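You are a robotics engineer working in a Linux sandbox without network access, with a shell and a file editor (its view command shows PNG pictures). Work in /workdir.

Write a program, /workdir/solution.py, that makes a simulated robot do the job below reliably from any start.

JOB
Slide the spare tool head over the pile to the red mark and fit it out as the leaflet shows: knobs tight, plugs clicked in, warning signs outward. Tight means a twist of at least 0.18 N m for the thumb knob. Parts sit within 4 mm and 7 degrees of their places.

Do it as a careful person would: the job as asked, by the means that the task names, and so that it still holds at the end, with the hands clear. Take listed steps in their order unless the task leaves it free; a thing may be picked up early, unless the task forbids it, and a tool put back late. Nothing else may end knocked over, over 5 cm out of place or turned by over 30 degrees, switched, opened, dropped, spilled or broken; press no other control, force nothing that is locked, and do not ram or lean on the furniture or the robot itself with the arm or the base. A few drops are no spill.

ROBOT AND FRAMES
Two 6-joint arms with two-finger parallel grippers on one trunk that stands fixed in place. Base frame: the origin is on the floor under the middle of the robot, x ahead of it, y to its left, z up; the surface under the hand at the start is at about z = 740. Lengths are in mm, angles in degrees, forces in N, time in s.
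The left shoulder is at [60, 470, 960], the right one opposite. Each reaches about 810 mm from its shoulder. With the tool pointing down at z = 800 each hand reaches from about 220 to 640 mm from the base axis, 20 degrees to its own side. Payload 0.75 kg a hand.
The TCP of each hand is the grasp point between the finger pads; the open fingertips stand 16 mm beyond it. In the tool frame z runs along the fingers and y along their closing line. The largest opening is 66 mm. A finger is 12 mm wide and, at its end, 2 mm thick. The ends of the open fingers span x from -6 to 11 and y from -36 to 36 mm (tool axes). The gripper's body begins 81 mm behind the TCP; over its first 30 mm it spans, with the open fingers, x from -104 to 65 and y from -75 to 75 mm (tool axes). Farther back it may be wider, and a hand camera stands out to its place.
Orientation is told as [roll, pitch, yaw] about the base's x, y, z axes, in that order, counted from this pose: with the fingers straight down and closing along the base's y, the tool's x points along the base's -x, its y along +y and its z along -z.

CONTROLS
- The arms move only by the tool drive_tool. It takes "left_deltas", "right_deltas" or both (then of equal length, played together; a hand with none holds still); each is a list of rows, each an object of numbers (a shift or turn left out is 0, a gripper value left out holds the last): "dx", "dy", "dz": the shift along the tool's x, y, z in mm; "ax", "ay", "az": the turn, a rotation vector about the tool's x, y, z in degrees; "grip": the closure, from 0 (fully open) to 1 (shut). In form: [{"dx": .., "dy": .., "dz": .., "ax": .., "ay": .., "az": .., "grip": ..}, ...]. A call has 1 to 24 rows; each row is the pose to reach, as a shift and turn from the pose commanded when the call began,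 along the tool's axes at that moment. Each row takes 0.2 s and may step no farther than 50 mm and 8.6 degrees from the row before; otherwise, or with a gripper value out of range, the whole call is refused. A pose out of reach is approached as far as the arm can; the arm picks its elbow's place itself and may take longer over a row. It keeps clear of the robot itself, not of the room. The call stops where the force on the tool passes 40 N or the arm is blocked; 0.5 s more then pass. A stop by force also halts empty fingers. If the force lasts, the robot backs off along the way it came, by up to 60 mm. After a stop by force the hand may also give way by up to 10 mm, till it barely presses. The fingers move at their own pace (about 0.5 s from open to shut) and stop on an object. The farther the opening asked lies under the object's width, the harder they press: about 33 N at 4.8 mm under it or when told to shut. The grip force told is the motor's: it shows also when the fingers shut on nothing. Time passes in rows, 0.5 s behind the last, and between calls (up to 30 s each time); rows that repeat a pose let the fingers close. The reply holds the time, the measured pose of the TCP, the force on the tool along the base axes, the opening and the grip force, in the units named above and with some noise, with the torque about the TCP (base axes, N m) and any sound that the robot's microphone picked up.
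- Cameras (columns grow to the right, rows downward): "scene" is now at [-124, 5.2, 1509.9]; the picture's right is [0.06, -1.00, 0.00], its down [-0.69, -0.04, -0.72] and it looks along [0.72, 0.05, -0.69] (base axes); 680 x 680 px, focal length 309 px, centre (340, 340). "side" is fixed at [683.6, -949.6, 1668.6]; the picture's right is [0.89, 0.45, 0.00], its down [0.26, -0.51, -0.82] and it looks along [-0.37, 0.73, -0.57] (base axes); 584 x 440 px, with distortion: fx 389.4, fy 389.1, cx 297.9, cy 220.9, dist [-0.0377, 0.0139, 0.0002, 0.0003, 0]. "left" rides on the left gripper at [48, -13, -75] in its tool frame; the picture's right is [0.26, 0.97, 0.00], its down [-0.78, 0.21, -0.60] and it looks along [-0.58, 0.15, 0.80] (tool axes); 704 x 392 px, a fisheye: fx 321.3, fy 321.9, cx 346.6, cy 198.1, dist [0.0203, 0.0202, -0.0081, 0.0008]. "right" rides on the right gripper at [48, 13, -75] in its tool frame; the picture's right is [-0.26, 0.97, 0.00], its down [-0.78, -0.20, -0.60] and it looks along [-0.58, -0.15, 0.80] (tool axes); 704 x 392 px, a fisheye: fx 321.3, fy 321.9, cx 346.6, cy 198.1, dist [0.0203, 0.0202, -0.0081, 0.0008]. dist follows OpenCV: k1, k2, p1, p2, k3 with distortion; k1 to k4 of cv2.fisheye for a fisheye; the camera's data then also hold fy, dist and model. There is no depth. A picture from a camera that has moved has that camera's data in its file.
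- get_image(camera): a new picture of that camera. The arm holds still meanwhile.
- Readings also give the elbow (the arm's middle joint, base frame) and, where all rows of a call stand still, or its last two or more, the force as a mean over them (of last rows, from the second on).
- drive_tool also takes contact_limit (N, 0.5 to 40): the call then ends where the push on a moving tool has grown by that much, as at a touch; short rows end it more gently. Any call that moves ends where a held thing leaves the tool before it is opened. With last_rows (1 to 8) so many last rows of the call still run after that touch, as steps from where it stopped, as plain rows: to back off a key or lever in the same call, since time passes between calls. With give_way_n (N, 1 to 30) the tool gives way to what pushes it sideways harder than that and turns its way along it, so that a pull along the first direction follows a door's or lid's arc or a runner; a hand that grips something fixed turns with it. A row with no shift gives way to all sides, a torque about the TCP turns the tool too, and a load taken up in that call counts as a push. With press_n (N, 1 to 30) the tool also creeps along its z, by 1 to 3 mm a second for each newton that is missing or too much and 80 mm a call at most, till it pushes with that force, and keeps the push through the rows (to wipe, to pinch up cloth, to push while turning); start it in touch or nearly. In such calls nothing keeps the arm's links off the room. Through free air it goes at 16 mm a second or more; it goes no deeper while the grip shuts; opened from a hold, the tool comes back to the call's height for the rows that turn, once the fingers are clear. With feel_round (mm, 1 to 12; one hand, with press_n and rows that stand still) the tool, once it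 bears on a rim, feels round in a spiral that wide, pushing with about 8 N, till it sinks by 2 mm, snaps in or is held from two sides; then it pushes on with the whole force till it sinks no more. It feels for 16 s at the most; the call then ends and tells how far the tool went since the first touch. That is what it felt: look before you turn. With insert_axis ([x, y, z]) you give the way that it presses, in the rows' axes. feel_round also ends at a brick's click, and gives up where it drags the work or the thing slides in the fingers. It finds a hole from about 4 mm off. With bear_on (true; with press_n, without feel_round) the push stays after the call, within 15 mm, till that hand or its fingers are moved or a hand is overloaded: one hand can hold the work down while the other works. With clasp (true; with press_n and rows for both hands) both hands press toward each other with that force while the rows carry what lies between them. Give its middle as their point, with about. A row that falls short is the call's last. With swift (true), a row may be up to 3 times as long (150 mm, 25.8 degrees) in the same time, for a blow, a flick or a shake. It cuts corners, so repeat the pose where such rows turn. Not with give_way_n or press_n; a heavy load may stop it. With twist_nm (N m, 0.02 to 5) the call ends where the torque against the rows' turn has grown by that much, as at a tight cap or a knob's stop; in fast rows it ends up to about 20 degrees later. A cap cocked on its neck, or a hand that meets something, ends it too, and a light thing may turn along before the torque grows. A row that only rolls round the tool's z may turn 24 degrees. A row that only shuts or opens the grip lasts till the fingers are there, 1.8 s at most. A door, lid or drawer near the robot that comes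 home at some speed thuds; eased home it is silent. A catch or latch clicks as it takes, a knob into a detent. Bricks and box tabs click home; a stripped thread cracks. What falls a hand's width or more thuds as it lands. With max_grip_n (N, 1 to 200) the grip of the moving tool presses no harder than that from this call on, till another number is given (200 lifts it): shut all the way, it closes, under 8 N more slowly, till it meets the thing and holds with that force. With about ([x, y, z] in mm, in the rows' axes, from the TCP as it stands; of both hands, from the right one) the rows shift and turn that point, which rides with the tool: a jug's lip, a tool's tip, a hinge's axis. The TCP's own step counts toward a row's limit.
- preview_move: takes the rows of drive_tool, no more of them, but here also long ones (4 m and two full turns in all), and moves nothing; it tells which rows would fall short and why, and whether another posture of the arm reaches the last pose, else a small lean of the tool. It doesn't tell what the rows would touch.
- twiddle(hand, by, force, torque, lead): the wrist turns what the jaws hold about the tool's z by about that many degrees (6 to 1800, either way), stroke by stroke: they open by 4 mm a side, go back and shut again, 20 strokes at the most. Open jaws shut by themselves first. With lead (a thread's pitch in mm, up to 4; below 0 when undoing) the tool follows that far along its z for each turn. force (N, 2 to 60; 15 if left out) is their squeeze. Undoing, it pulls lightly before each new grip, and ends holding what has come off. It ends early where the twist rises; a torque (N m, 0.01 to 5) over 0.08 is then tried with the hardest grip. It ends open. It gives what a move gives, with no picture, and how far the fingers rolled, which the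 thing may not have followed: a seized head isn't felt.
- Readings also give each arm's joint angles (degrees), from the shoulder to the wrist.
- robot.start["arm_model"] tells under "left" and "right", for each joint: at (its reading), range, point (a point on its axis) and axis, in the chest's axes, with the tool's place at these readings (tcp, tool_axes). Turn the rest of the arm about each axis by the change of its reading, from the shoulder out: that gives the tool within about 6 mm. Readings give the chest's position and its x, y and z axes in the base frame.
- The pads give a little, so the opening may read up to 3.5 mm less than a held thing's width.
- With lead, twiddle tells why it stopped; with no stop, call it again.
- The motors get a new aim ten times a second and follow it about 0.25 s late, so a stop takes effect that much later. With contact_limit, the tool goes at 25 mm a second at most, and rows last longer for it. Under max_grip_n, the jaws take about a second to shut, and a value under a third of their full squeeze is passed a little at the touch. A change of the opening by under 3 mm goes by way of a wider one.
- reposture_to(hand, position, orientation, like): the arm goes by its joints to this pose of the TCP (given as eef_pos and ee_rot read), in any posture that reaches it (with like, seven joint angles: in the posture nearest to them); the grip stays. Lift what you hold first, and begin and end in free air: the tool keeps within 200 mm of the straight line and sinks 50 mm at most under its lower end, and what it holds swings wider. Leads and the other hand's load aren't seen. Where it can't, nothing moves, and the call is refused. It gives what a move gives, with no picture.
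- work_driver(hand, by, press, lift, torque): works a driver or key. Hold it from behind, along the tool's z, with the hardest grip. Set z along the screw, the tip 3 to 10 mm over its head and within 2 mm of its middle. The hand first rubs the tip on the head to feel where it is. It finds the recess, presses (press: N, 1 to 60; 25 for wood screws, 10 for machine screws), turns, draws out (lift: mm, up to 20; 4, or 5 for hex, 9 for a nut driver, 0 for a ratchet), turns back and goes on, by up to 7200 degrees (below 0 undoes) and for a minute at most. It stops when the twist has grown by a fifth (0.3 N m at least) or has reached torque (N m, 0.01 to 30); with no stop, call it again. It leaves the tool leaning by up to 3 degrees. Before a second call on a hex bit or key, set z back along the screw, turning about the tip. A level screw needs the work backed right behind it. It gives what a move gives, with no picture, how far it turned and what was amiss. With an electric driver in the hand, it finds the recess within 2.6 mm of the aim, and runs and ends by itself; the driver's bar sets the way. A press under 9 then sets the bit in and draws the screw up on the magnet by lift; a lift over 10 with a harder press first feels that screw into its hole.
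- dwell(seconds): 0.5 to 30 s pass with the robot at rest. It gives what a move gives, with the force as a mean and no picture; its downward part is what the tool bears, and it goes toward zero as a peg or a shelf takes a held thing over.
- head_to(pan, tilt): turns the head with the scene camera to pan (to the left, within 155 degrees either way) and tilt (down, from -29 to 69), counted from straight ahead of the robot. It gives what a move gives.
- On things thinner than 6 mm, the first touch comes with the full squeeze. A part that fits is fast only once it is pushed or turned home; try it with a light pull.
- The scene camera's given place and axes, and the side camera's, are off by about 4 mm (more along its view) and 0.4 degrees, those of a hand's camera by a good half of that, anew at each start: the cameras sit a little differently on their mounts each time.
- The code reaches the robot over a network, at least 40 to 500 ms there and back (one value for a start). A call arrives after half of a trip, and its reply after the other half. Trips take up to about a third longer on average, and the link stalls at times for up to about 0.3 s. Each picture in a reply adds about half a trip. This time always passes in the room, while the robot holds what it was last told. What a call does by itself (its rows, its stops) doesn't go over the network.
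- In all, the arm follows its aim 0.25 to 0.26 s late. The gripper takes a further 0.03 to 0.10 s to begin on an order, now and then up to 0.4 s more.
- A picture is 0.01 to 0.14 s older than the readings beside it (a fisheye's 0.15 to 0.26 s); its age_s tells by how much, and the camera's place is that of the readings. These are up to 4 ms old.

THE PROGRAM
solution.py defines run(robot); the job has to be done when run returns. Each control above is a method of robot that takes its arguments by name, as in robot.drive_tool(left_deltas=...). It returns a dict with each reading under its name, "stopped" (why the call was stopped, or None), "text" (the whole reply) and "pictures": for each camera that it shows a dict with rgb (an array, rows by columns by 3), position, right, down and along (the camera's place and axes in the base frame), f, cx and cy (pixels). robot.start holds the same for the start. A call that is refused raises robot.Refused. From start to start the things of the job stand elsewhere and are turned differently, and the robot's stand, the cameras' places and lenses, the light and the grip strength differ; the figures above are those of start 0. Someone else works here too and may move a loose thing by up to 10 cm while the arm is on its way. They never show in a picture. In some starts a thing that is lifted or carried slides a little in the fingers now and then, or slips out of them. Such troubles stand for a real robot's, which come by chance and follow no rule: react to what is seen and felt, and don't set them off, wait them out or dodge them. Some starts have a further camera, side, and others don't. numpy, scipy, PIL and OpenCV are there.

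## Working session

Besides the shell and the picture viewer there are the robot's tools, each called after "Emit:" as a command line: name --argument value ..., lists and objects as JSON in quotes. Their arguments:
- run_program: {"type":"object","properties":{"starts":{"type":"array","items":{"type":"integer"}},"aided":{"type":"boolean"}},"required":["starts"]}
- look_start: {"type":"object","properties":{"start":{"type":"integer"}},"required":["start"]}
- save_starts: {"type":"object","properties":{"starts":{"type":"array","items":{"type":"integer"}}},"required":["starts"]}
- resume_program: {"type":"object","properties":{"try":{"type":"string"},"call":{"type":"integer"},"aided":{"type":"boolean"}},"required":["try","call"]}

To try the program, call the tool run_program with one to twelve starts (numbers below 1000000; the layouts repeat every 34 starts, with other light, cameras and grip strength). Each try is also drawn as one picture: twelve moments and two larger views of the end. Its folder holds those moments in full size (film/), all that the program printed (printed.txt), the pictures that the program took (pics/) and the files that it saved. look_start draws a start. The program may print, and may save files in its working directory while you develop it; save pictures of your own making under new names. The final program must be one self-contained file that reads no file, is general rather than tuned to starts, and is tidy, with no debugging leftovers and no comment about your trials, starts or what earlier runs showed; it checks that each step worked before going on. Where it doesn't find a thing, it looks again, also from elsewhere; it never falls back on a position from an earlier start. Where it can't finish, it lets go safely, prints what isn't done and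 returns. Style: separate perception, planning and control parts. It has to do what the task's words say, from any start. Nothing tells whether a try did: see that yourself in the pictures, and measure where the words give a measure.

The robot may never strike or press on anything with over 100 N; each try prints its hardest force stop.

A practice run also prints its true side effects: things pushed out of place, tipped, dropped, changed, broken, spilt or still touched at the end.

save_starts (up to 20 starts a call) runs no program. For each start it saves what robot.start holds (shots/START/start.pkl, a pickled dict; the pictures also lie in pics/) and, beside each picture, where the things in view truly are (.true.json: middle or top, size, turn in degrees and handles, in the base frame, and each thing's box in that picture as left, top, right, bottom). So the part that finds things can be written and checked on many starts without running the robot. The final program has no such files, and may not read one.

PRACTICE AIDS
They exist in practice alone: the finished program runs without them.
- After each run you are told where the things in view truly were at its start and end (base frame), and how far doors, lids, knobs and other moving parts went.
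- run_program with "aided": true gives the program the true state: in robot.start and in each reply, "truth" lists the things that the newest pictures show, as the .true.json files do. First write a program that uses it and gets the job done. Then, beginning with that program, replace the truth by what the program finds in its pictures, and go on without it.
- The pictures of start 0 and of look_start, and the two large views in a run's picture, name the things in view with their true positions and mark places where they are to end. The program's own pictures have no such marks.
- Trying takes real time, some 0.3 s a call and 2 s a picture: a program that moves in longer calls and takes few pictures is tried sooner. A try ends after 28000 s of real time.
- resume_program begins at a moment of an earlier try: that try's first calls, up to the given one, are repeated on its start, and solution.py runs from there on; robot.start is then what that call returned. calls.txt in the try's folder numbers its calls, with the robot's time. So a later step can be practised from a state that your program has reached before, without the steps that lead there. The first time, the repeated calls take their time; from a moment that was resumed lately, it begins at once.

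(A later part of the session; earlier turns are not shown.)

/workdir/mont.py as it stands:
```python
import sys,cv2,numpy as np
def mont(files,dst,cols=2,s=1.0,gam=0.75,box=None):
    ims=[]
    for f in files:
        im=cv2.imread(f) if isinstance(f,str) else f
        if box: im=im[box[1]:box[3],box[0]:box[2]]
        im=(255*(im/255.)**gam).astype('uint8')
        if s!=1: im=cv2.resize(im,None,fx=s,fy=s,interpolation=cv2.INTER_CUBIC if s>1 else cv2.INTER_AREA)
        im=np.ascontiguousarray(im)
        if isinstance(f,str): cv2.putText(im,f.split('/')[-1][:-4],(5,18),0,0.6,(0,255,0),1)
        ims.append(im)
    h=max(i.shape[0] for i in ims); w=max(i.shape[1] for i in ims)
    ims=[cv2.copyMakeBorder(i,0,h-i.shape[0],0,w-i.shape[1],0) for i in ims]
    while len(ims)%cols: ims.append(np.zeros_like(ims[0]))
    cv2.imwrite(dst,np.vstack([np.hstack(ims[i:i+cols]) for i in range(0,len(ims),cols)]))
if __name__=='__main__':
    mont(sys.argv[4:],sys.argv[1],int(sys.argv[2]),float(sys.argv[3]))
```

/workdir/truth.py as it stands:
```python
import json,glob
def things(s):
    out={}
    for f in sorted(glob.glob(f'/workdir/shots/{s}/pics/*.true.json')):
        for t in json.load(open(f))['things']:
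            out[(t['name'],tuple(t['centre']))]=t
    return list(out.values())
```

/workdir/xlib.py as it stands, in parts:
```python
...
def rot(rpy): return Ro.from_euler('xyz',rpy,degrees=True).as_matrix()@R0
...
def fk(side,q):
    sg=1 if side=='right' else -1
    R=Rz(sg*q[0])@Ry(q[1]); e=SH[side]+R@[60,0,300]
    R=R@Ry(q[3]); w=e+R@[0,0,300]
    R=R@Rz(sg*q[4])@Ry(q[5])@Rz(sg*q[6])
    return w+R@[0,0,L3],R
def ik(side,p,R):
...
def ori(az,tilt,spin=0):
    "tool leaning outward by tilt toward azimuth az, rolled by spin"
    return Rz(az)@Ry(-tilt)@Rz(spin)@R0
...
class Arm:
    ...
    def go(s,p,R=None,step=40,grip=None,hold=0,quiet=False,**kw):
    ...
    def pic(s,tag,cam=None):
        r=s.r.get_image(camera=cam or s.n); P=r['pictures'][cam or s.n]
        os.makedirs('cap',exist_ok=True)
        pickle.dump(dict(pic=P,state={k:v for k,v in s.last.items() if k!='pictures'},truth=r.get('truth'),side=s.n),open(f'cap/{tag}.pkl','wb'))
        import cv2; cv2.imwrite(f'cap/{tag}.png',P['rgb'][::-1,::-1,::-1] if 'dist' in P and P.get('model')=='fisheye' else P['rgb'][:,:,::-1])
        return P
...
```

View /workdir/v/a.png

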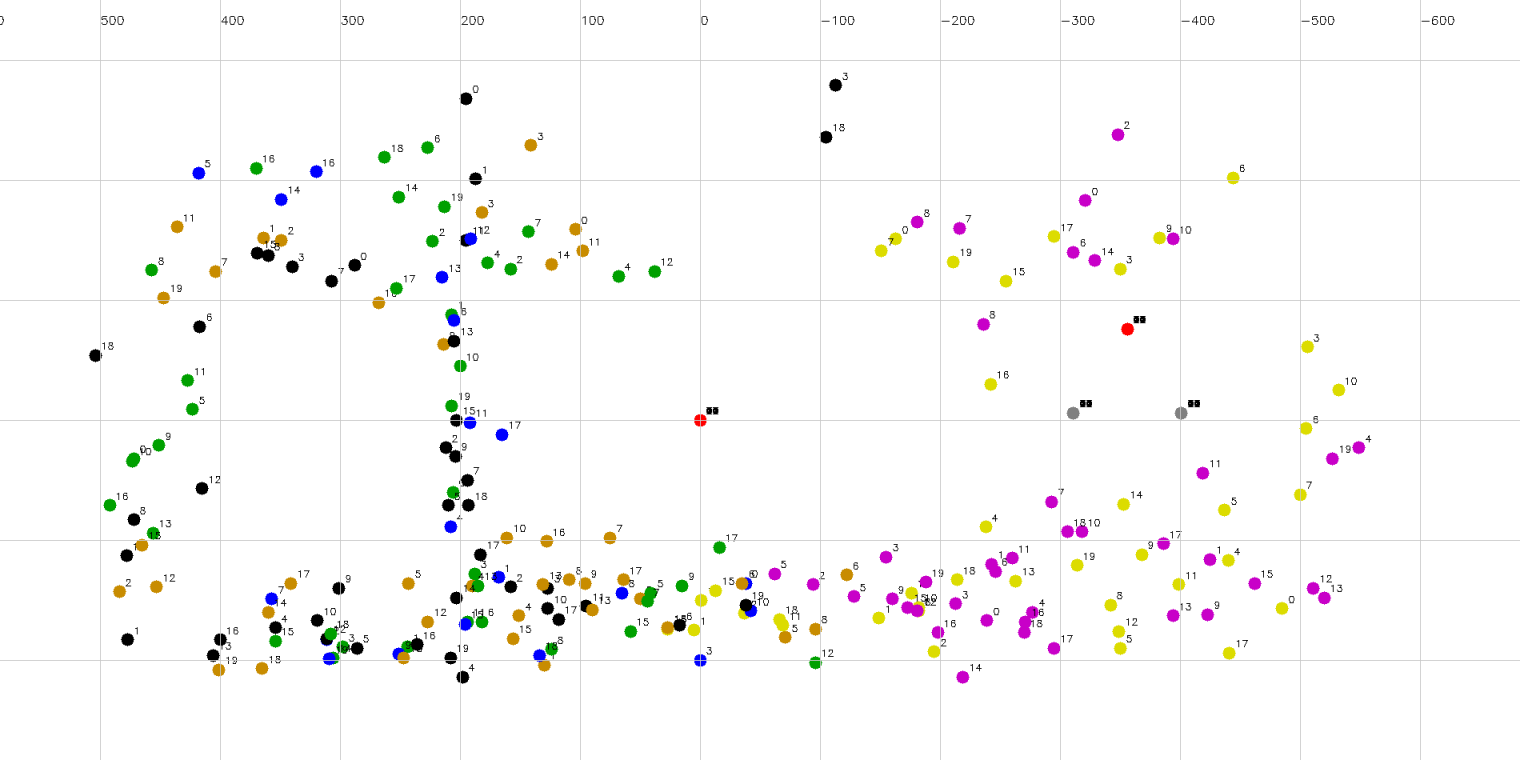

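```bash
cd /workdir; cat > vis.py <<'E'
import numpy as np, cv2, pickle
from scipy.spatial.transform import Rotation as Ro
class Cam:
    def __init__(s,P):
        s.rgb=P['rgb']; s.p=np.array(P['position'],float)
        R=np.array([P['right'],P['down'],P['along']],float).T
        u,_,vt=np.linalg.svd(R); s.R=u@vt
        s.fx=P['f']; s.fy=P.get('fy',P['f']); s.cx=P['cx']; s.cy=P['cy']; s.k=np.array(P.get('dist',[0]*5),float); s.fish=P.get('model')=='fisheye'
    def moved(s,d):
        import copy; c=copy.copy(s); c.p=s.p+d[:3]; c.R=Ro.from_rotvec(np.radians(d[3:6])).as_matrix()@s.R; return c
    def proj(s,X):
        c=(np.asarray(X,float)-s.p)@s.R
        if s.fish:
            r=np.hypot(c[...,0],c[...,1])+1e-9; t=np.arctan2(r,c[...,2]); t2=t*t; k=s.k
            g=t*(1+t2*(k[0]+t2*(k[1]+t2*(k[2]+t2*k[3]))))/r
        else:
            r2=(c[...,0]**2+c[...,1]**2)/c[...,2]**2; g=(1+r2*(s.k[0]+r2*s.k[1]))/c[...,2]
        return np.stack([s.cx+s.fx*g*c[...,0],s.cy+s.fy*g*c[...,1]],-1)
    def ray(s,uv):
        uv=np.asarray(uv,float); x=(uv[...,0]-s.cx)/s.fx; y=(uv[...,1]-s.cy)/s.fy
        if s.fish:
            d=np.hypot(x,y)+1e-12; t=d.copy(); k=s.k
            for _ in range(8):
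                t2=t*t; t=d/(1+t2*(k[0]+t2*(k[1]+t2*(k[2]+t2*k[3]))))
            v=np.stack([x/d*np.sin(t),y/d*np.sin(t),np.cos(t)],-1)
        else:
            v=np.stack([x,y,np.ones_like(x)],-1); v/=np.linalg.norm(v,axis=-1,keepdims=True)
        return v@s.R.T
    def hit(s,uv,z):
        v=s.ray(uv); return s.p+v*((z-s.p[2])/v[...,2])[...,None]
def load(f): d=pickle.load(open(f,'rb')); c=Cam(d['pic']); c.state=d['state']; c.side=d['side']; c.truth=d.get('truth'); return c
E
cat > ba0.py <<'E'
from vis import *
from scipy.optimize import least_squares
O={'h3':((0,0),dict(bL=(421,247),iL=(505,255),sL=(334,254),nL=(517,334),nR=(590,333),tL=(397,333),FL=(290,343),BL=(316,208),v=(574,180),cFL=(277,384),cFR=(715,374))),
'h4':((810,0),dict(iL=(1170,237),iR=(1257,241),nL=(1166,321),nR=(1257,325),v=(1267,155),FL=(956,318),cFL=(984,364),cFR=(1469,377),kL=(1124,184),kR=(1310,192),ptr=(1220,113),mark=(1277,116))),
'h9':((0,451),dict(bR=(381,659),sR=(465,674),nL=(200,712),v=(323,589),FR=(504,753),BR=(487,640),FL=(52,705),cFL=(83,779),cFR=(560,826),tR=(399,731),sL=(104,651),mark=(350,560))),
'h10':((810,451),dict(iL=(1168,625),iR=(1288,633),nL=(1155,720),nR=(1296,730),v=(1290,545),FL=(870,716),cFL=(921,812),cFR=(1537,835),kL=(1112,567),kR=(1349,579),tL=(978,707),ptr=(1233,510))),
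'h11':((0,902),dict(bL=(449,1087),sL=(330,1090),tL=(421,1187),FL=(251,1202),BL=(308,1046),cFL=(240,1293),cFR=(785,1278))),
'h15':((810,902),dict(iR=(1096,1108),bR=(1179,1125),sR=(1267,1156),v=(1137,1028),BR=(1304,1113),cFR=(1354,1315),cFL=(916,1184),mR=(1364,1227),tR=(1173,1217))),
'h18':((0,1353),dict(bR=(376,1545),iR=(333,1507),iL=(305,1479),bL=(285,1456),nR=(269,1539),nL=(249,1509),v=(405,1463),sR=(417,1603),FR=(343,1678),BR=(486,1597),sL=(259,1443),mR=(519,1768))),
'h19':((810,1353),dict(bR=(1289,1664),iR=(1223,1604),iL=(1177,1558),bL=(1143,1520),nR=(1147,1648),nL=(1111,1598),v=(1305,1548),sR=(1353,1746),sL=(1108,1497)))}
C={k:load(f'runs/004_start6/cap/{k}.pkl') for k in O}
obs=[(k,n,np.array([703-((u-o[0]+.5)/1.15-.5),391-((v-o[1]+.5)/1.15-.5)])) for k,(o,d) in O.items() for n,(u,v) in d.items()]
names=sorted({o[1] for o in obs}); keys=list(O)
X0=np.array([np.mean([C[k].hit(uv,750 if n[0] in 'cm' and n!='mark' else 820) for k,m,uv in obs if m==n],0) for n in names])
def res(x):
    D=x[:48].reshape(8,6); X=dict(zip(names,x[48:].reshape(-1,3)))
    cs={k:C[k].moved(D[i]) for i,k in enumerate(keys)}
    r=[cs[k].proj(X[n])-uv for k,n,uv in obs]
    r+= [D[:,:3].ravel()/30,D[:,3:].ravel()/20]
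    z=np.array([X[n][2] for n in 'bL bR iL iR nL nR sL sR FL FR BL BR'.split()])
    r+=[(z-z.mean())*2,[(X[n][2]-750)*2 for n in('cFL','cFR','mR')],[(X[a+'L'][0]-X[a+'R'][0])*2 for a in 'binsF'],[(X[a+'L'][1]+X[a+'R'][1]-40)*2 for a in 'binsF'],[(X['v'][0]-486)*2,(X['mark'][1]+20)*.3]]
    return np.concatenate(r)
s=least_squares(res,np.r_[np.zeros(48),X0.ravel()],loss='soft_l1')
print(np.sqrt(np.mean(s.fun[:2*len(obs)]**2)))
for n,X in zip(names,s.x[48:].reshape(-1,3)): print(n,(X-[440,20,0]).round(1))
for k,d in zip(keys,s.x[:48].reshape(8,6)):
    c=C[k];t=np.array(c.state[c.side+'_eef_pos']); m=c.moved(d)
    print(k,d.round(1),'tcp',(m.p+m.R@c.R.T@(t-c.p)-t).round(1),c.state[c.side+'_joint angles'])
pickle.dump(dict(zip(keys,s.x[:48].reshape(8,6))),open('ba0.pkl','wb'))
E
python3 ba0.py
```

```text
0.73347688764699
BL [ 16.1 137.4 837.7]
BR [  15.9 -138.3  837.8]
FL [-68.1 136.1 837.3]
FR [ -67.7 -136.   837.9]
bL [ -7.1  72.7 838. ]
bR [ -7.5 -72.7 837.5]
cFL [-74.6 167.1 750.1]
cFR [ -74.1 -206.   750. ]
iL [ -9.2  23.8 837.8]
iR [ -9.3 -23.6 837.9]
kL [ 20.6  53.7 845.8]
kR [ 17.5 -52.9 850. ]
mR [  -8.3 -208.1  749.9]
mark [ 91.3 -40.5 846.1]
nL [-56.5  21.6 837.8]
nR [-56.5 -21.7 837.8]
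ptr [ 8.20e+01 -3.00e-01  8.52e+02]
sL [-14.9 120.9 837.9]
sR [ -15.  -121.2  837.7]
tL [-58.5  83.4 839.6]
tR [-58.4 -84.5 839.1]
v [ 46.  -29.3 849.6]
h3 [ 0.9 -3.7 -2.5 -2.5  0.8  2.4] tcp [-0.1 -4.9 -3.1] [49.5, 25.0, 0.0, 77.4, 0.1, 76.8, 34.4]
h4 [-0.1 -0.7 -4.2 -2.3  0.7  1.7] tcp [-1.1 -2.3 -4.8] [55.2, 41.6, 0.0, 50.9, 0.1, 87.3, 40.0]
h9 [ 4.   1.9 -1.8 -2.3  2.2  1.1] tcp [ 1.5  0.4 -4. ] [65.4, 54.3, 0.0, 29.5, -7.7, 89.9, 49.7]
h10 [ 2.5 -1.1 -1.  -2.3  1.4  2.2] tcp [ 0.9 -1.5 -2.5] [57.3, 40.1, 0.0, 67.3, -7.6, 67.0, 44.7]
h11 [ 3.4 -3.8 -0.9 -2.4  1.2  2.7] tcp [ 2.1 -3.9 -2. ] [51.2, 25.9, 0.0, 91.4, -6.8, 56.1, 39.7]
h15 [-0.  -3.5 -0.2 -0.3  1.2 -2.2] tcp [-1.3 -5.6 -1.2] [50.8, 33.6, 0.0, 66.4, 0.0, 82.6, 20.6]
h18 [-0.8 -3.4 -0.2 -0.2  0.9 -2.3] tcp [ 0.  -4.9 -0.9] [43.0, 22.6, 0.0, 87.4, 4.4, 65.2, -28.6]
h19 [-0.  -6.5 -3.6  0.4  1.2 -2.2] tcp [ 0.4 -7.3 -3.9] [50.1, 33.0, 0.0, 67.6, 3.4, 72.2, -20.8]
```

```bash
cd /workdir; cat > solution.py <<'E'
import sys; sys.path.insert(0,'/workdir')
from xlib import *
def run(robot):
    L=Arm(robot,'left'); Rr=Arm(robot,'right')
    L.go([330,380,950],ori(-20,0,0)); Rr.go([330,-400,900],ori(15,0,0))
    rng=np.random.default_rng(0); log=[]
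    q0={A.n:ik(A.n,A.p,A.R) for A in(L,Rr)}; q={k:v.copy() for k,v in q0.items()}
    for i in range(140):
        kw={}; n=1 if i<70 else 3
        for A in (L,Rr):
            sc=[0.15,0.4,1.2][(i//5)%3]
            d=rng.normal(0,sc,7) if i%5==0 or sc>1 else A.d
            A.d=d
            q[A.n]=np.clip(q[A.n]+d,q0[A.n]-4,q0[A.n]+4); q[A.n][2]=0
            p,R=fk(A.n,q[A.n]); v=np.r_[A.R.T@(p-A.p),Ro.from_matrix(A.R.T@R).as_rotvec(degrees=True)]
            kw[A.n+'_deltas']=[dict(zip(('dx','dy','dz','ax','ay','az'),map(float,v*(j+1)/n))) for j in range(n)]
            A.p,A.R=p,R
        r=robot.drive_tool(**kw); L.last=Rr.last=r
        r2=robot.dwell(seconds=1.0) if i%4==0 else None
        log.append(({k:v.copy() for k,v in q.items()},r,r2))
    pickle.dump(log,open('fric.pkl','wb'))
    print(r2 or '', r['text'])
    L.go([380,480,850],ori(0,-30,0))
    for g in (0,.25,.5,.75,1):
        L.go(L.p,grip=g,hold=3,quiet=True); L.pic(f'fl{int(g*100)}'); print(g,L.last['left_width'])
    L.go(L.p,grip=0); L.go(L.p+[0,0,120],ori(0,0,0))
    Rr.go([400,-480,880],ori(0,-30,0))
    for g in (0,.25,.5,.75,1):
        Rr.go(Rr.p,grip=g,hold=3,quiet=True); Rr.pic(f'fr{int(g*100)}'); print(g,Rr.last['right_width'])
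    Rr.go(Rr.p+[0,0,120],ori(0,0,0),grip=0)
    L.go([330,130,1030],ori(0,0,0))
    Rr.go([330,-170,1020],ori(80,55,0))
    for k,sp in enumerate((0,-45,-90,-135,45,90)):
        L.go(L.p,ori(0,0,sp)); Rr.last=L.last; Rr.pic(f'g{k}')
    L.go(L.p,ori(0,0,0),grip=1,hold=3); Rr.last=L.last; Rr.pic('g6')
    L.go(L.p,ori(0,0,-90)); Rr.last=L.last; Rr.pic('g7')
    L.go([330,300,1030],ori(0,0,0),grip=0)
    L.go([200,350,830],ori(-45,35,0)); print(L.last['text'][:400])
    L.go([330,300,1030],ori(0,0,0)); 
    r=robot.reposture_to(hand='left',position=[330,300,1030],orientation=[0,0,0]); print(r['text'][:400])
    print(robot.preview_move(left_deltas=[dict(dx=-600)]))
    L.p=np.array([330,300,1030.]);L.R=rot([0,0,0])
    L.go([380,300,1030]);L.go([330,300,1030])
E
```

```text
(no output)
```

Emit:
run_program --starts '[0]'

```text
start 0: the program ran to its end; ended at 266 s after 227 calls; force stops 0; side effects: none; picture: runs/005_start0/film.png
truly, at the start (base frame, mm): lifting sucker middle [757.0, 316.0, 777.0], turned -130.0 degrees; forwarding sucker middle [457.0, 593.0, 777.0], turned -115.0 degrees; sheet separator middle [640.0, -42.0, 774.0], turned 159.0 degrees; rear guide middle [495.0, -190.0, 777.0], turned -90.0 degrees; lifting sucker middle [618.0, 409.0, 777.0], turned 89.0 degrees; forwarding sucker middle [429.0, 327.0, 777.0], turned -104.0 degrees; sheet separator middle [332.0, -364.0, 774.0], turned 14.0 degrees; rear guide middle [495.0, -280.0, 777.0], turned -90.0 degrees; sucker guard middle [565.0, -235.0, 764.0], turned -90.0 degrees; blower nozzle middle [340.0, 171.0, 763.0], turned -76.0 degrees; thumb knob middle [672.0, -200.0, 754.0], turned -36.0 degrees; blower nozzle middle [648.0, 225.0, 763.0], turned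 153.0 degrees; thumb knob middle [322.0, -118.0, 754.0], turned 168.0 degrees; vacuum valve middle [353.0, 83.0, 761.0], turned 22.0 degrees; spare tool head middle [489.0, 121.0, 836.0], slid to 0.0 (shut 0.0, open 40.0)
truly, at the end (base frame, mm): lifting sucker middle [757.0, 316.0, 777.0], turned -130.0 degrees; forwarding sucker middle [457.0, 593.0, 777.0], turned -115.0 degrees; sheet separator middle [640.0, -42.0, 774.0], turned 159.0 degrees; rear guide middle [495.0, -190.0, 777.0], turned -90.0 degrees; lifting sucker middle [618.0, 409.0, 777.0], turned 89.0 degrees; forwarding sucker middle [429.0, 327.0, 777.0], turned -104.0 degrees; sheet separator middle [332.0, -364.0, 774.0], turned 14.0 degrees; rear guide middle [495.0, -280.0, 777.0], turned -90.0 degrees; sucker guard middle [565.0, -235.0, 764.0], turned -90.0 degrees; blower nozzle middle [340.0, 171.0, 763.0], turned -76.0 degrees; thumb knob middle [672.0, -200.0, 754.0], turned -36.0 degrees; blower nozzle middle [648.0, 225.0, 763.0], turned 153.0 degrees; thumb knob middle [322.0, -118.0, 754.0], turned 168.0 degrees; vacuum valve middle [353.0, 83.0, 761.0], turned 22.0 degrees; spare tool head middle [489.0, 121.0, 836.0], slid to 0.0 (shut 0.0, open 40.0)
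truly, parts that move: spare tool head slides from 0 (shut) to 40 (open) mm: 0 at the start, 0 to 0 on the way, 0 at the end
 -0.2] F [-7.2, 9.2, -4.2] w 65.5 0.1 
 l t 242.3 cmd [ 330.  130. 1030.] err [-1.7  2.7  3. ] [-0.6 -0.3  0.5] F [-4.8, 7.0, -1.4] w 65.5 0.1 
 l t 244.4 cmd [ 330.  130. 1030.] err [-1.8  2.5  2.9] [-0.5 -0.3  0.6] F [-2.3, 2.2, 1.9] w 65.5 0.1 
 l t 246.4 cmd [ 330.  130. 1030.] err [-1.7  2.5  2.9] [-0.5 -0.2  0.2] F [-4.1, 5.2, -1.5] w 65.5 0.1 
 l t 249.9 cmd [ 330.  130. 1030.] err [-3.  1.  3.] [-0.6  0.1 88.7] F [-5.4, 7.8, -3.8] w 65.5 0.0 
 l t 251.9 cmd [ 330.  130. 1030.] err [-2.9  0.9  3. ] [-0.6 -0.3 87.4] F [-3.3, 4.7, -1.0] w 65.5 0.1 
 l t 254.2 cmd [ 330.  130. 1030.] err [-3.   0.8  2.9] [-7.000e-01 -1.000e-01  1.335e+02] F [-0.8, 2.0, 1.0] w 0.0 25.3 
 l t 255.2 cmd [ 330.  130. 1030.] err [-3.4  0.5  2.8] [   0.6   -0.5 -136.6] F [-1.4, 1.2, 0.0] w 0.0 25.0 
 l t 257.9 cmd [ 330.  300. 1030.] err [  68.7 -253.9    2.5] [   0.9   -0.2 -168.1] F [-4.3, 7.1, -0.3] w 65.9 0.1 
 l t 258.7 cmd [200. 350. 830.] err [ 199.9 -303.5  199.4] [  41.1  -12.  -118.3] F [-4.5, 5.3, 0.0] w 65.9 0.0 
time_s: 258.7
left_eef_pos: [399.9, 46.5, 1029.4]
left_ee_rot: [-0.1, 0.3, -167.9]
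left_wrist_force: [-4.5, 5.3, 0.0]
left_moment: [-0.22, -0.29, 0.07]
left_width: 65.9
left_finger_force: 0.0
left_joint angles: [51.4, 51.4, 0.0, 13.3, -0.3, 115.2, -116.8]
left_elbow: [230.0, 257.9, 1101.0]
left hand out of reach, approached as far as the arm can: row 1 (row 1: the arm is stretched; short by 27.0 m
 l t 260.9 cmd [ 330.  300. 1030.] err [ -82.3 -329.5   65.2] [  32.6   -9.5 -132.4] F [-0.4, 5.1, -0.8] w 65.9 0.0 
time_s: 263.6
left_eef_pos: [330.9, 298.2, 1020.5]
left_ee_rot: [1.3, 1.4, -0.6]
left_wrist_force: [11.0, -7.7, 3.0]
left_moment: [0.28, 0.23, -0.07]
left_width: 65.9
left_finger_force: 0.1
left_joint angles: [32.6, -5.5, 0.0, 104.0, -0.3, 83.4, 31.9]
left_elbow: [85.9, 453.9, 1264.1]
right_eef_pos: [328.7, -173.9, 1024.5]
right_ee_rot: [-0.1, -55.4, 80.2]
right_wrist_force: [-2.6, -1.3, 2.0]
righ
{'stopped': None, 'text': 'left hand would fall short: row 1 (row 1: the arm is stretched; short by 356.0 mm and 0.0 degrees; no clear posture reaches the last pose from here)', 'left hand would fall short': 'row 1 (row 1: the arm is stretched; short by 356.0 mm and 0.0 degrees; no clear posture reaches the last pose from here)', 'pictures': {}}
 l t 264.7 cmd [ 380.  300. 1030.] err [-3.8 -0.6 -2.1] [ 0.5  0.2 -0.1] F [-10.3, 4.5, -4.8] w 65.9 0.0 
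 l t 265.8 cmd [ 330.  300. 1030.] err [ 4.   2.  -7.9] [ 1.2  1.4 -0.1] F [11.4, -6.4, 3.9] w 65.9 0.1
```

```bash
cd /workdir; cat > plot.py <<'E'
import cv2,numpy as np
def plot(series,w=520,h=260,title='',line=False):
    im=np.full((h,w,3),255,np.uint8); X=np.concatenate([s[0] for s in series]); Y=np.concatenate([s[1] for s in series])
    x0,x1,y0,y1=X.min(),X.max()+1e-9,Y.min(),Y.max()+1e-9
    P=lambda x,y:(int(45+(x-x0)/(x1-x0)*(w-55)),int(h-20-(y-y0)/(y1-y0)*(h-40)))
    if x0<0<x1: cv2.line(im,P(0,y0),P(0,y1),(200,200,200))
    if y0<0<y1: cv2.line(im,P(x0,0),P(x1,0),(200,200,200))
    for (x,y),c in zip(series,[(200,0,0),(0,0,220),(0,150,0),(0,0,0),(200,0,200),(0,160,160)]):
        for i in range(len(x)):
            cv2.circle(im,P(x[i],y[i]),2,c,-1)
            if line and i: cv2.line(im,P(x[i-1],y[i-1]),P(x[i],y[i]),c)
    for t,p in((f'{y1:.2f}',(0,25)),(f'{y0:.2f}',(0,h-20)),(f'{x0:.2f}',(40,h-4)),(f'{x1:.2f}',(w-50,h-4)),(title,(w//3,12))): cv2.putText(im,t,p,0,.4,(0,0,0))
    return im
def grid(ims,cols,dst):
    while len(ims)%cols: ims.append(np.zeros_like(ims[0]))
    cv2.imwrite(dst,np.vstack([np.hstack(ims[i:i+cols]) for i in range(0,len(ims),cols)]))
E
python3 - <<'E'
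from xlib import *; from plot import *
log=pickle.load(open('runs/005_start0/fric.pkl','rb'))
ims=[]
for n in('left','right'):
    qc=np.array([l[0][n] for l in log]); q=np.array([l[1][n+'_joint angles'] for l in log])
    print(n,qc[0].round(1))
    creep=np.array([np.array(l[2][n+'_eef_pos'])-l[1][n+'_eef_pos'] for l in log if l[2]]); print('creep',np.abs(creep).mean(0),np.abs(creep).max(0))
    dq=np.diff(q,axis=0); e=(qc-q)[1:]
    for j in (0,1,3,4,5,6): ims.append(plot([(e[:69,j],dq[:69,j]),(e[69:,j],dq[69:,j])],title=f'{n} j{j} dq vs cmd-q'))
grid(ims,3,'v/a.png')
E
python3 mont.py v/b.png 2 1 runs/005_start0/cap/{fl0,fl50,fl100,fr0,g0,g1,g2,g3}.png
```

```text
left [ 1.850e+01 -9.800e+00  0.000e+00  1.226e+02 -1.000e-01  6.730e+01
 -1.400e+00]
creep [0.34285714 0.18       0.26285714] [1.  0.6 1.1]
right [ 14.7  -6.1   0.  129.3   0.   56.3  -0.5]
creep [0.44571429 0.19428571 0.35428571] [1.3 0.7 1.1]
```

View /workdir/v/a.png

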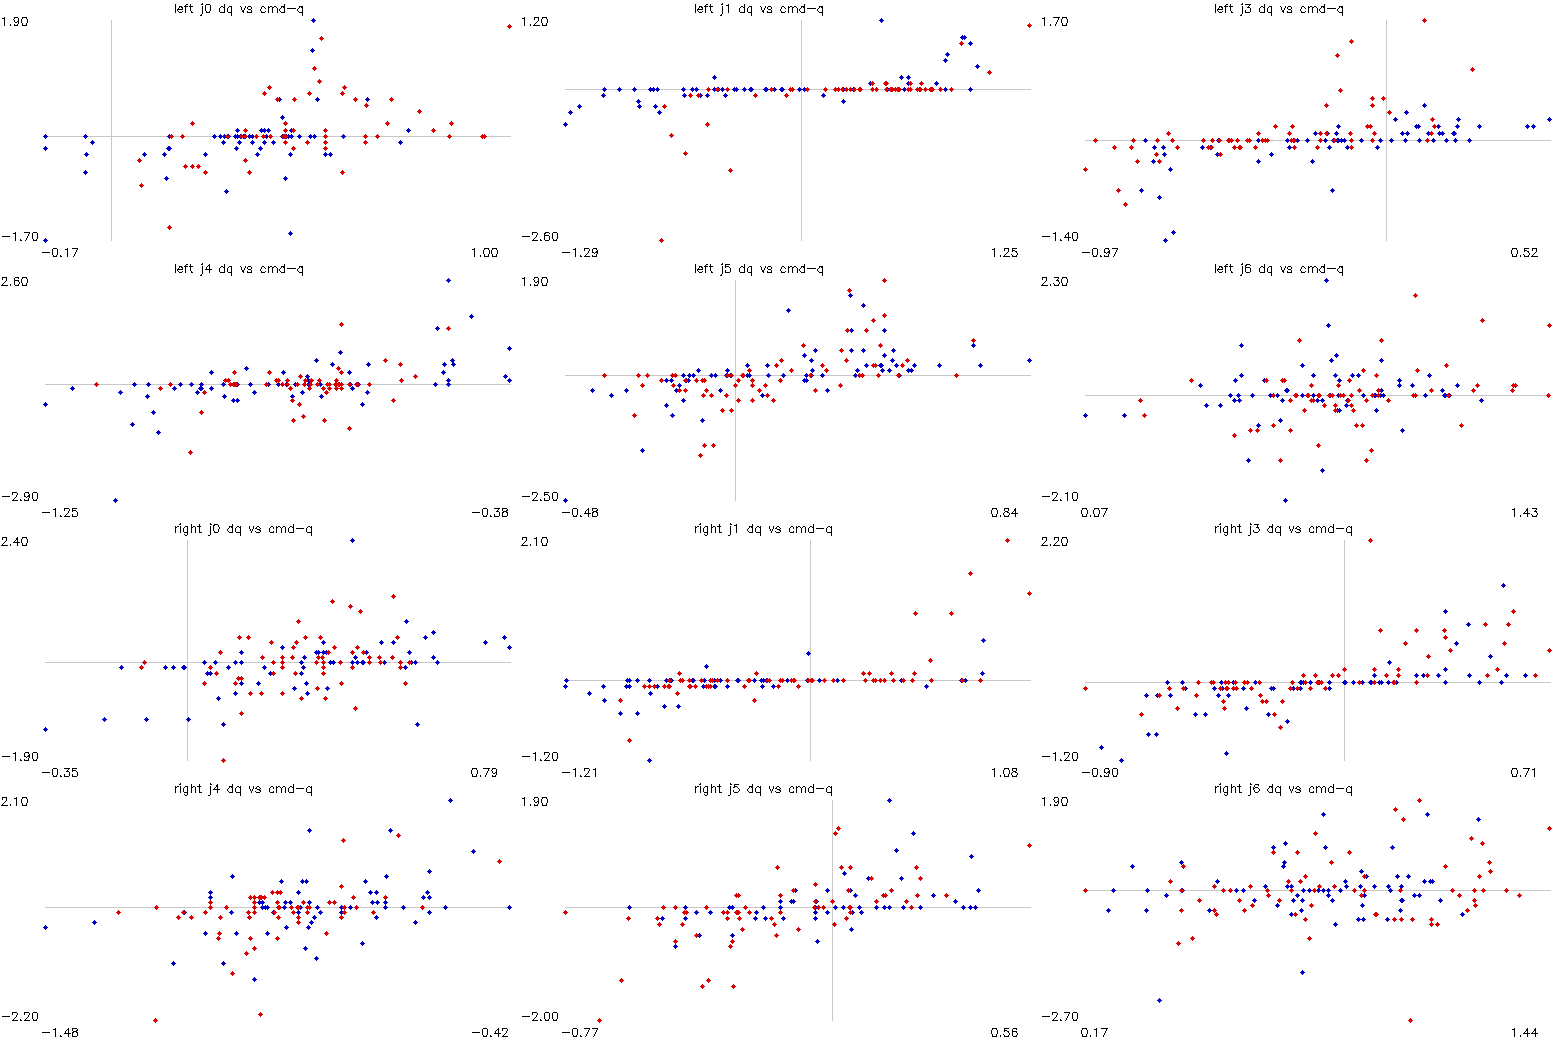

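View /workdir/v/b.png

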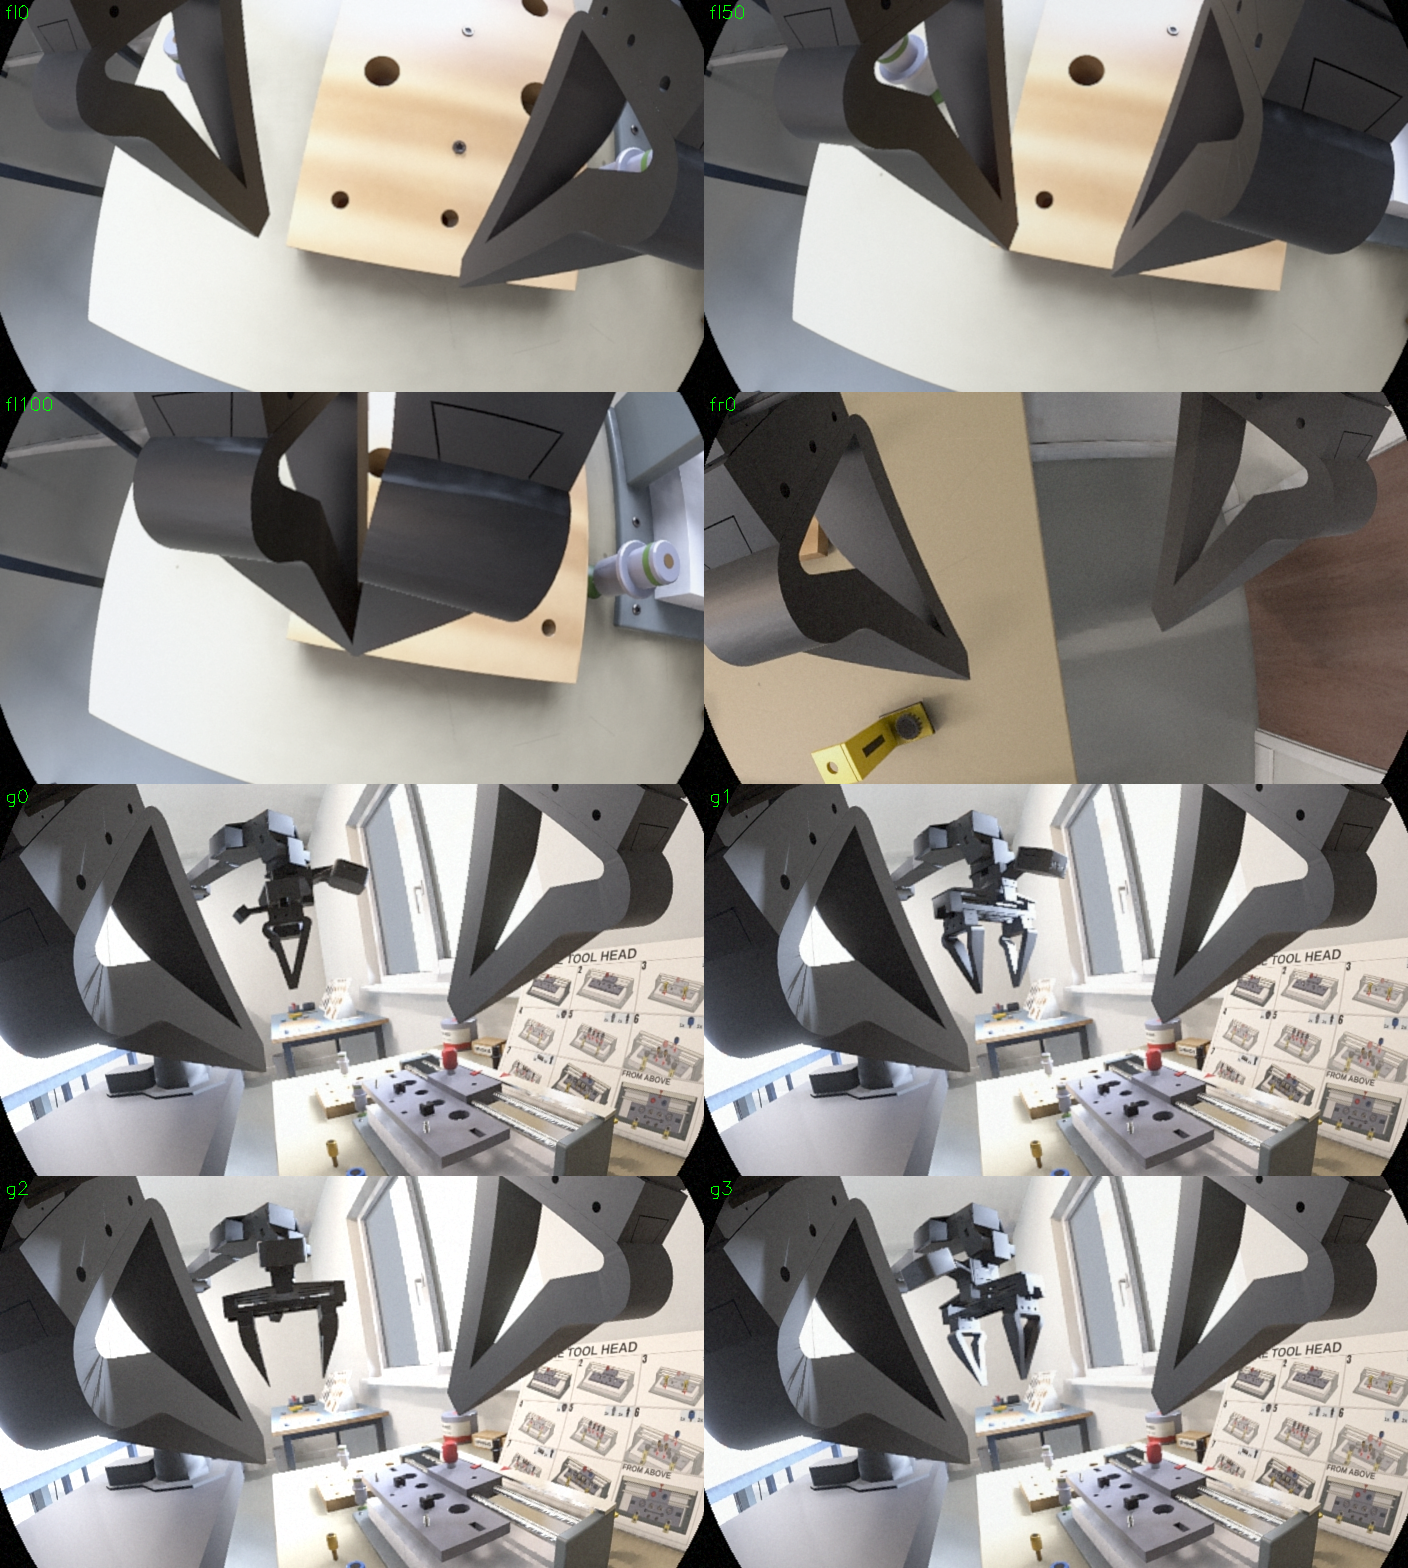

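```bash
cd /workdir; python3 - <<'E'
from xlib import *; from plot import *
log=pickle.load(open('runs/005_start0/fric.pkl','rb'))
ims=[]
n='left'
qc=np.array([l[0][n] for l in log]); q=np.array([l[1][n+'_joint angles'] for l in log]); t=np.arange(len(q))
for j in (0,1,3,5): ims.append(plot([(t,qc[:,j]),(t,q[:,j])],w=1500,h=280,title=f'{n} j{j} cmd blue, got red',line=True))
grid(ims,1,'v/a.png')
# torque vs offset
def jac(n,q):
    p,R=fk(n,q); J=[]
    for j in (0,1,3,4,5,6):
        d=np.zeros(7); d[j]=1e-3; p2,R2=fk(n,q+d)
        J.append(np.r_[(p2-p)/1000,Ro.from_matrix(R2@R.T).as_rotvec()]/np.radians(1e-3))
    return np.array(J)
for n in('left','right'):
    qc=np.array([l[0][n] for l in log]); q=np.array([l[1][n+'_joint angles'] for l in log])
    T=np.array([jac(n,q[i])@np.r_[l[1][n+'_wrist_force'],l[1][n+'_moment']] for i,l in enumerate(log)])
    for k,j in enumerate((0,1,3,4,5,6)):
        e=(qc-q)[:,j]; c=np.polyfit(T[:,k],e,1); print(n,j,c.round(3),np.std(e-np.polyval(c,T[:,k])).round(3),np.std(e).round(2),T[:,k].min().round(2),T[:,k].max().round(2))
from mont import mont
mont([f'runs/005_start0/cap/g{k}.png' for k in (0,2,1)],'v/b.png',3,3,gam=.55,box=(200,10,380,225))
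E
```

```text
left 0 [-0.376  0.414] 0.183 0.21 -0.67 0.61
left 1 [-0.32   0.148] 0.516 0.58 -1.56 2.14
left 3 [-0.126 -0.274] 0.212 0.34 -3.9 4.04
left 4 [-0.315 -0.777] 0.156 0.17 -0.42 0.47
left 5 [-0.085  0.104] 0.246 0.27 -2.86 2.45
left 6 [-1.38   0.801] 0.229 0.24 -0.11 0.1
right 0 [-0.228  0.286] 0.185 0.19 -0.65 0.67
right 1 [-0.189 -0.195] 0.485 0.52 -1.81 2.38
right 3 [-0.125 -0.101] 0.21 0.37 -4.24 4.65
right 4 [-0.392 -0.903] 0.164 0.18 -0.37 0.48
right 5 [-0.036 -0.104] 0.244 0.25 -2.75 2.6
right 6 [-2.117  0.843] 0.25 0.27 -0.09 0.12
```

View /workdir/v/a.png

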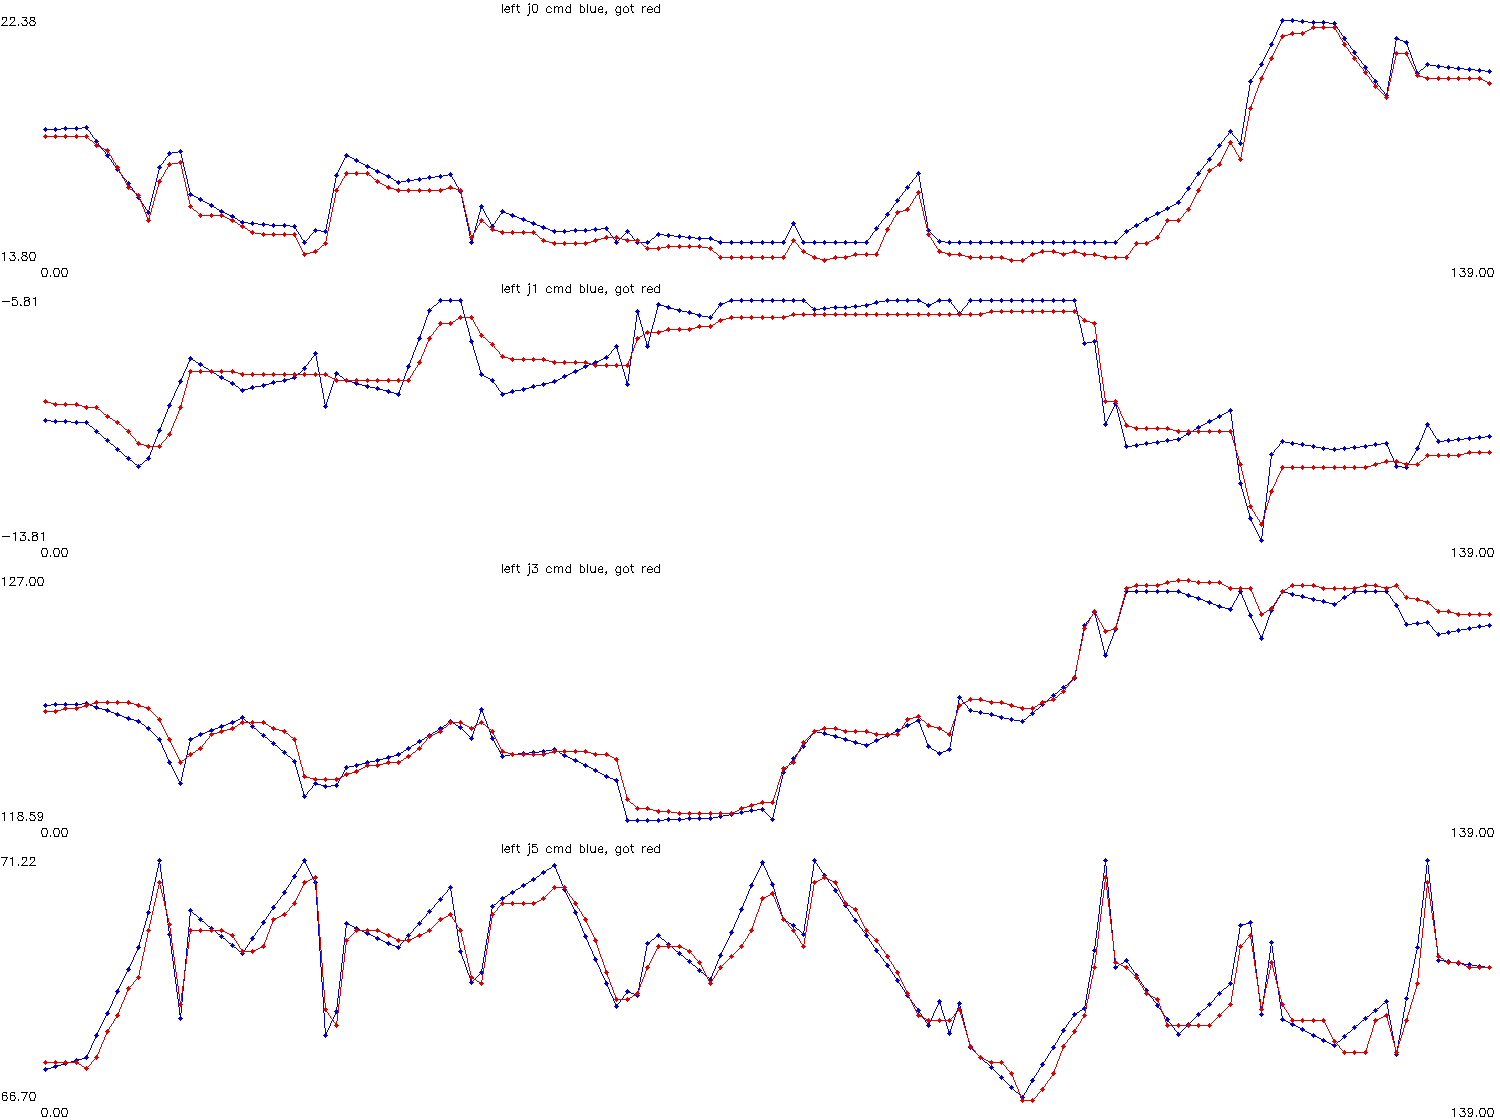

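View /workdir/v/b.png

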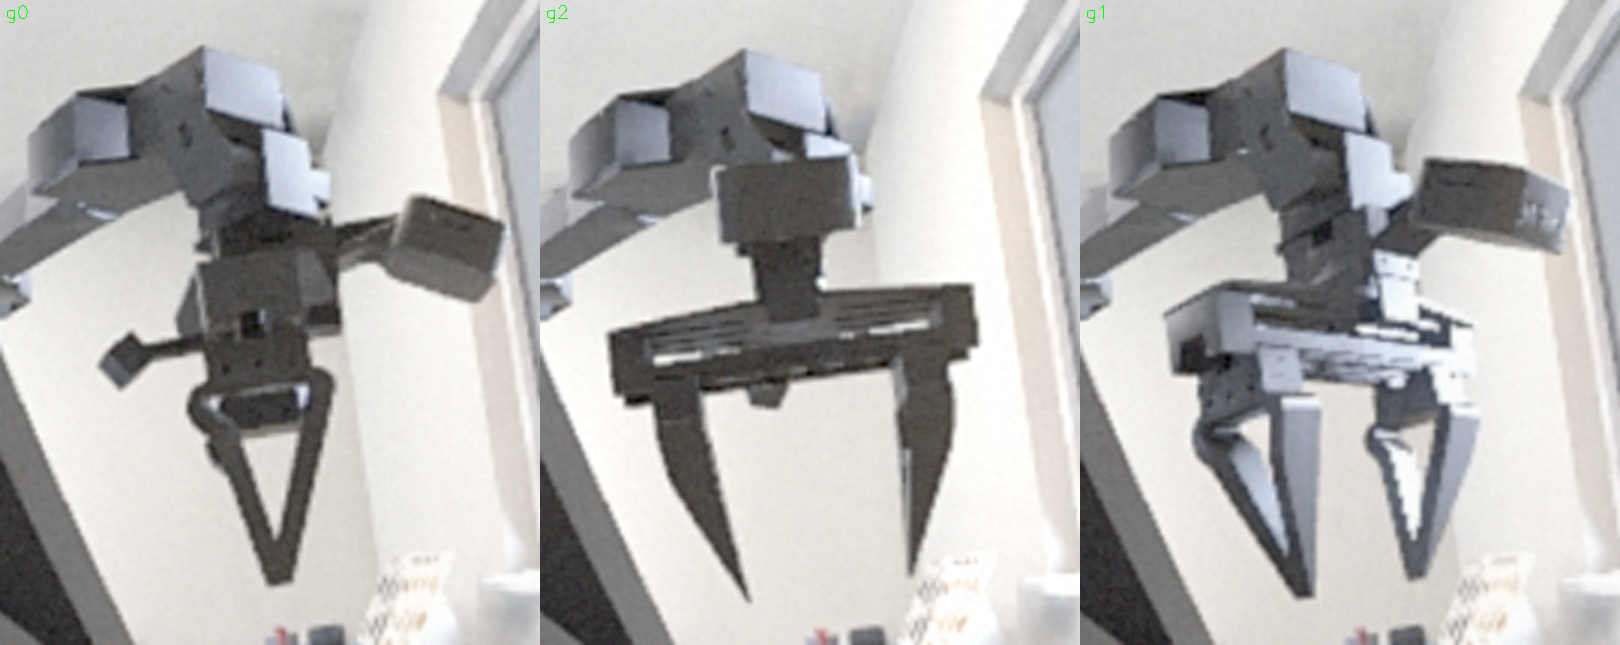

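```bash
cd /workdir
cat > zoom.py <<'E'
import cv2,numpy as np
def zoom(rgb,box,s,gam=.6,step=20):
    x0,y0,x1,y1=box
    im=cv2.resize(np.ascontiguousarray(rgb[y0:y1,x0:x1,::-1]),None,fx=s,fy=s,interpolation=cv2.INTER_CUBIC)
    im=(255*(im/255.)**gam).astype('uint8')
    if step:
        for x in range(-(-x0//step)*step,x1,step):
            X=int((x-x0+.5)*s); cv2.putText(im,str(x),(X-10,10),0,.35,(0,0,255))
            for y in range(-(-y0//step)*step,y1,step): cv2.circle(im,(X,int((y-y0+.5)*s)),1,(0,0,255),-1)
        for y in range(-(-y0//step)*step,y1,step): cv2.putText(im,str(y),(0,int((y-y0+.5)*s)+4),0,.35,(0,0,255))
    return im
E
python3 - <<'E'
from vis import *; from zoom import zoom
ims=[zoom(load(f'runs/005_start0/cap/fl{g}.pkl').rgb,(0,80,704,392),2.2,.5) for g in (0,75)]
cv2.imwrite('v/a.png',np.vstack(ims))
for g in (0,25,50,75,100): print(load(f'runs/005_start0/cap/fl{g}.pkl').state['left_width'])
E
```

```text
65.9
50.0
33.0
17.0
0.0
```

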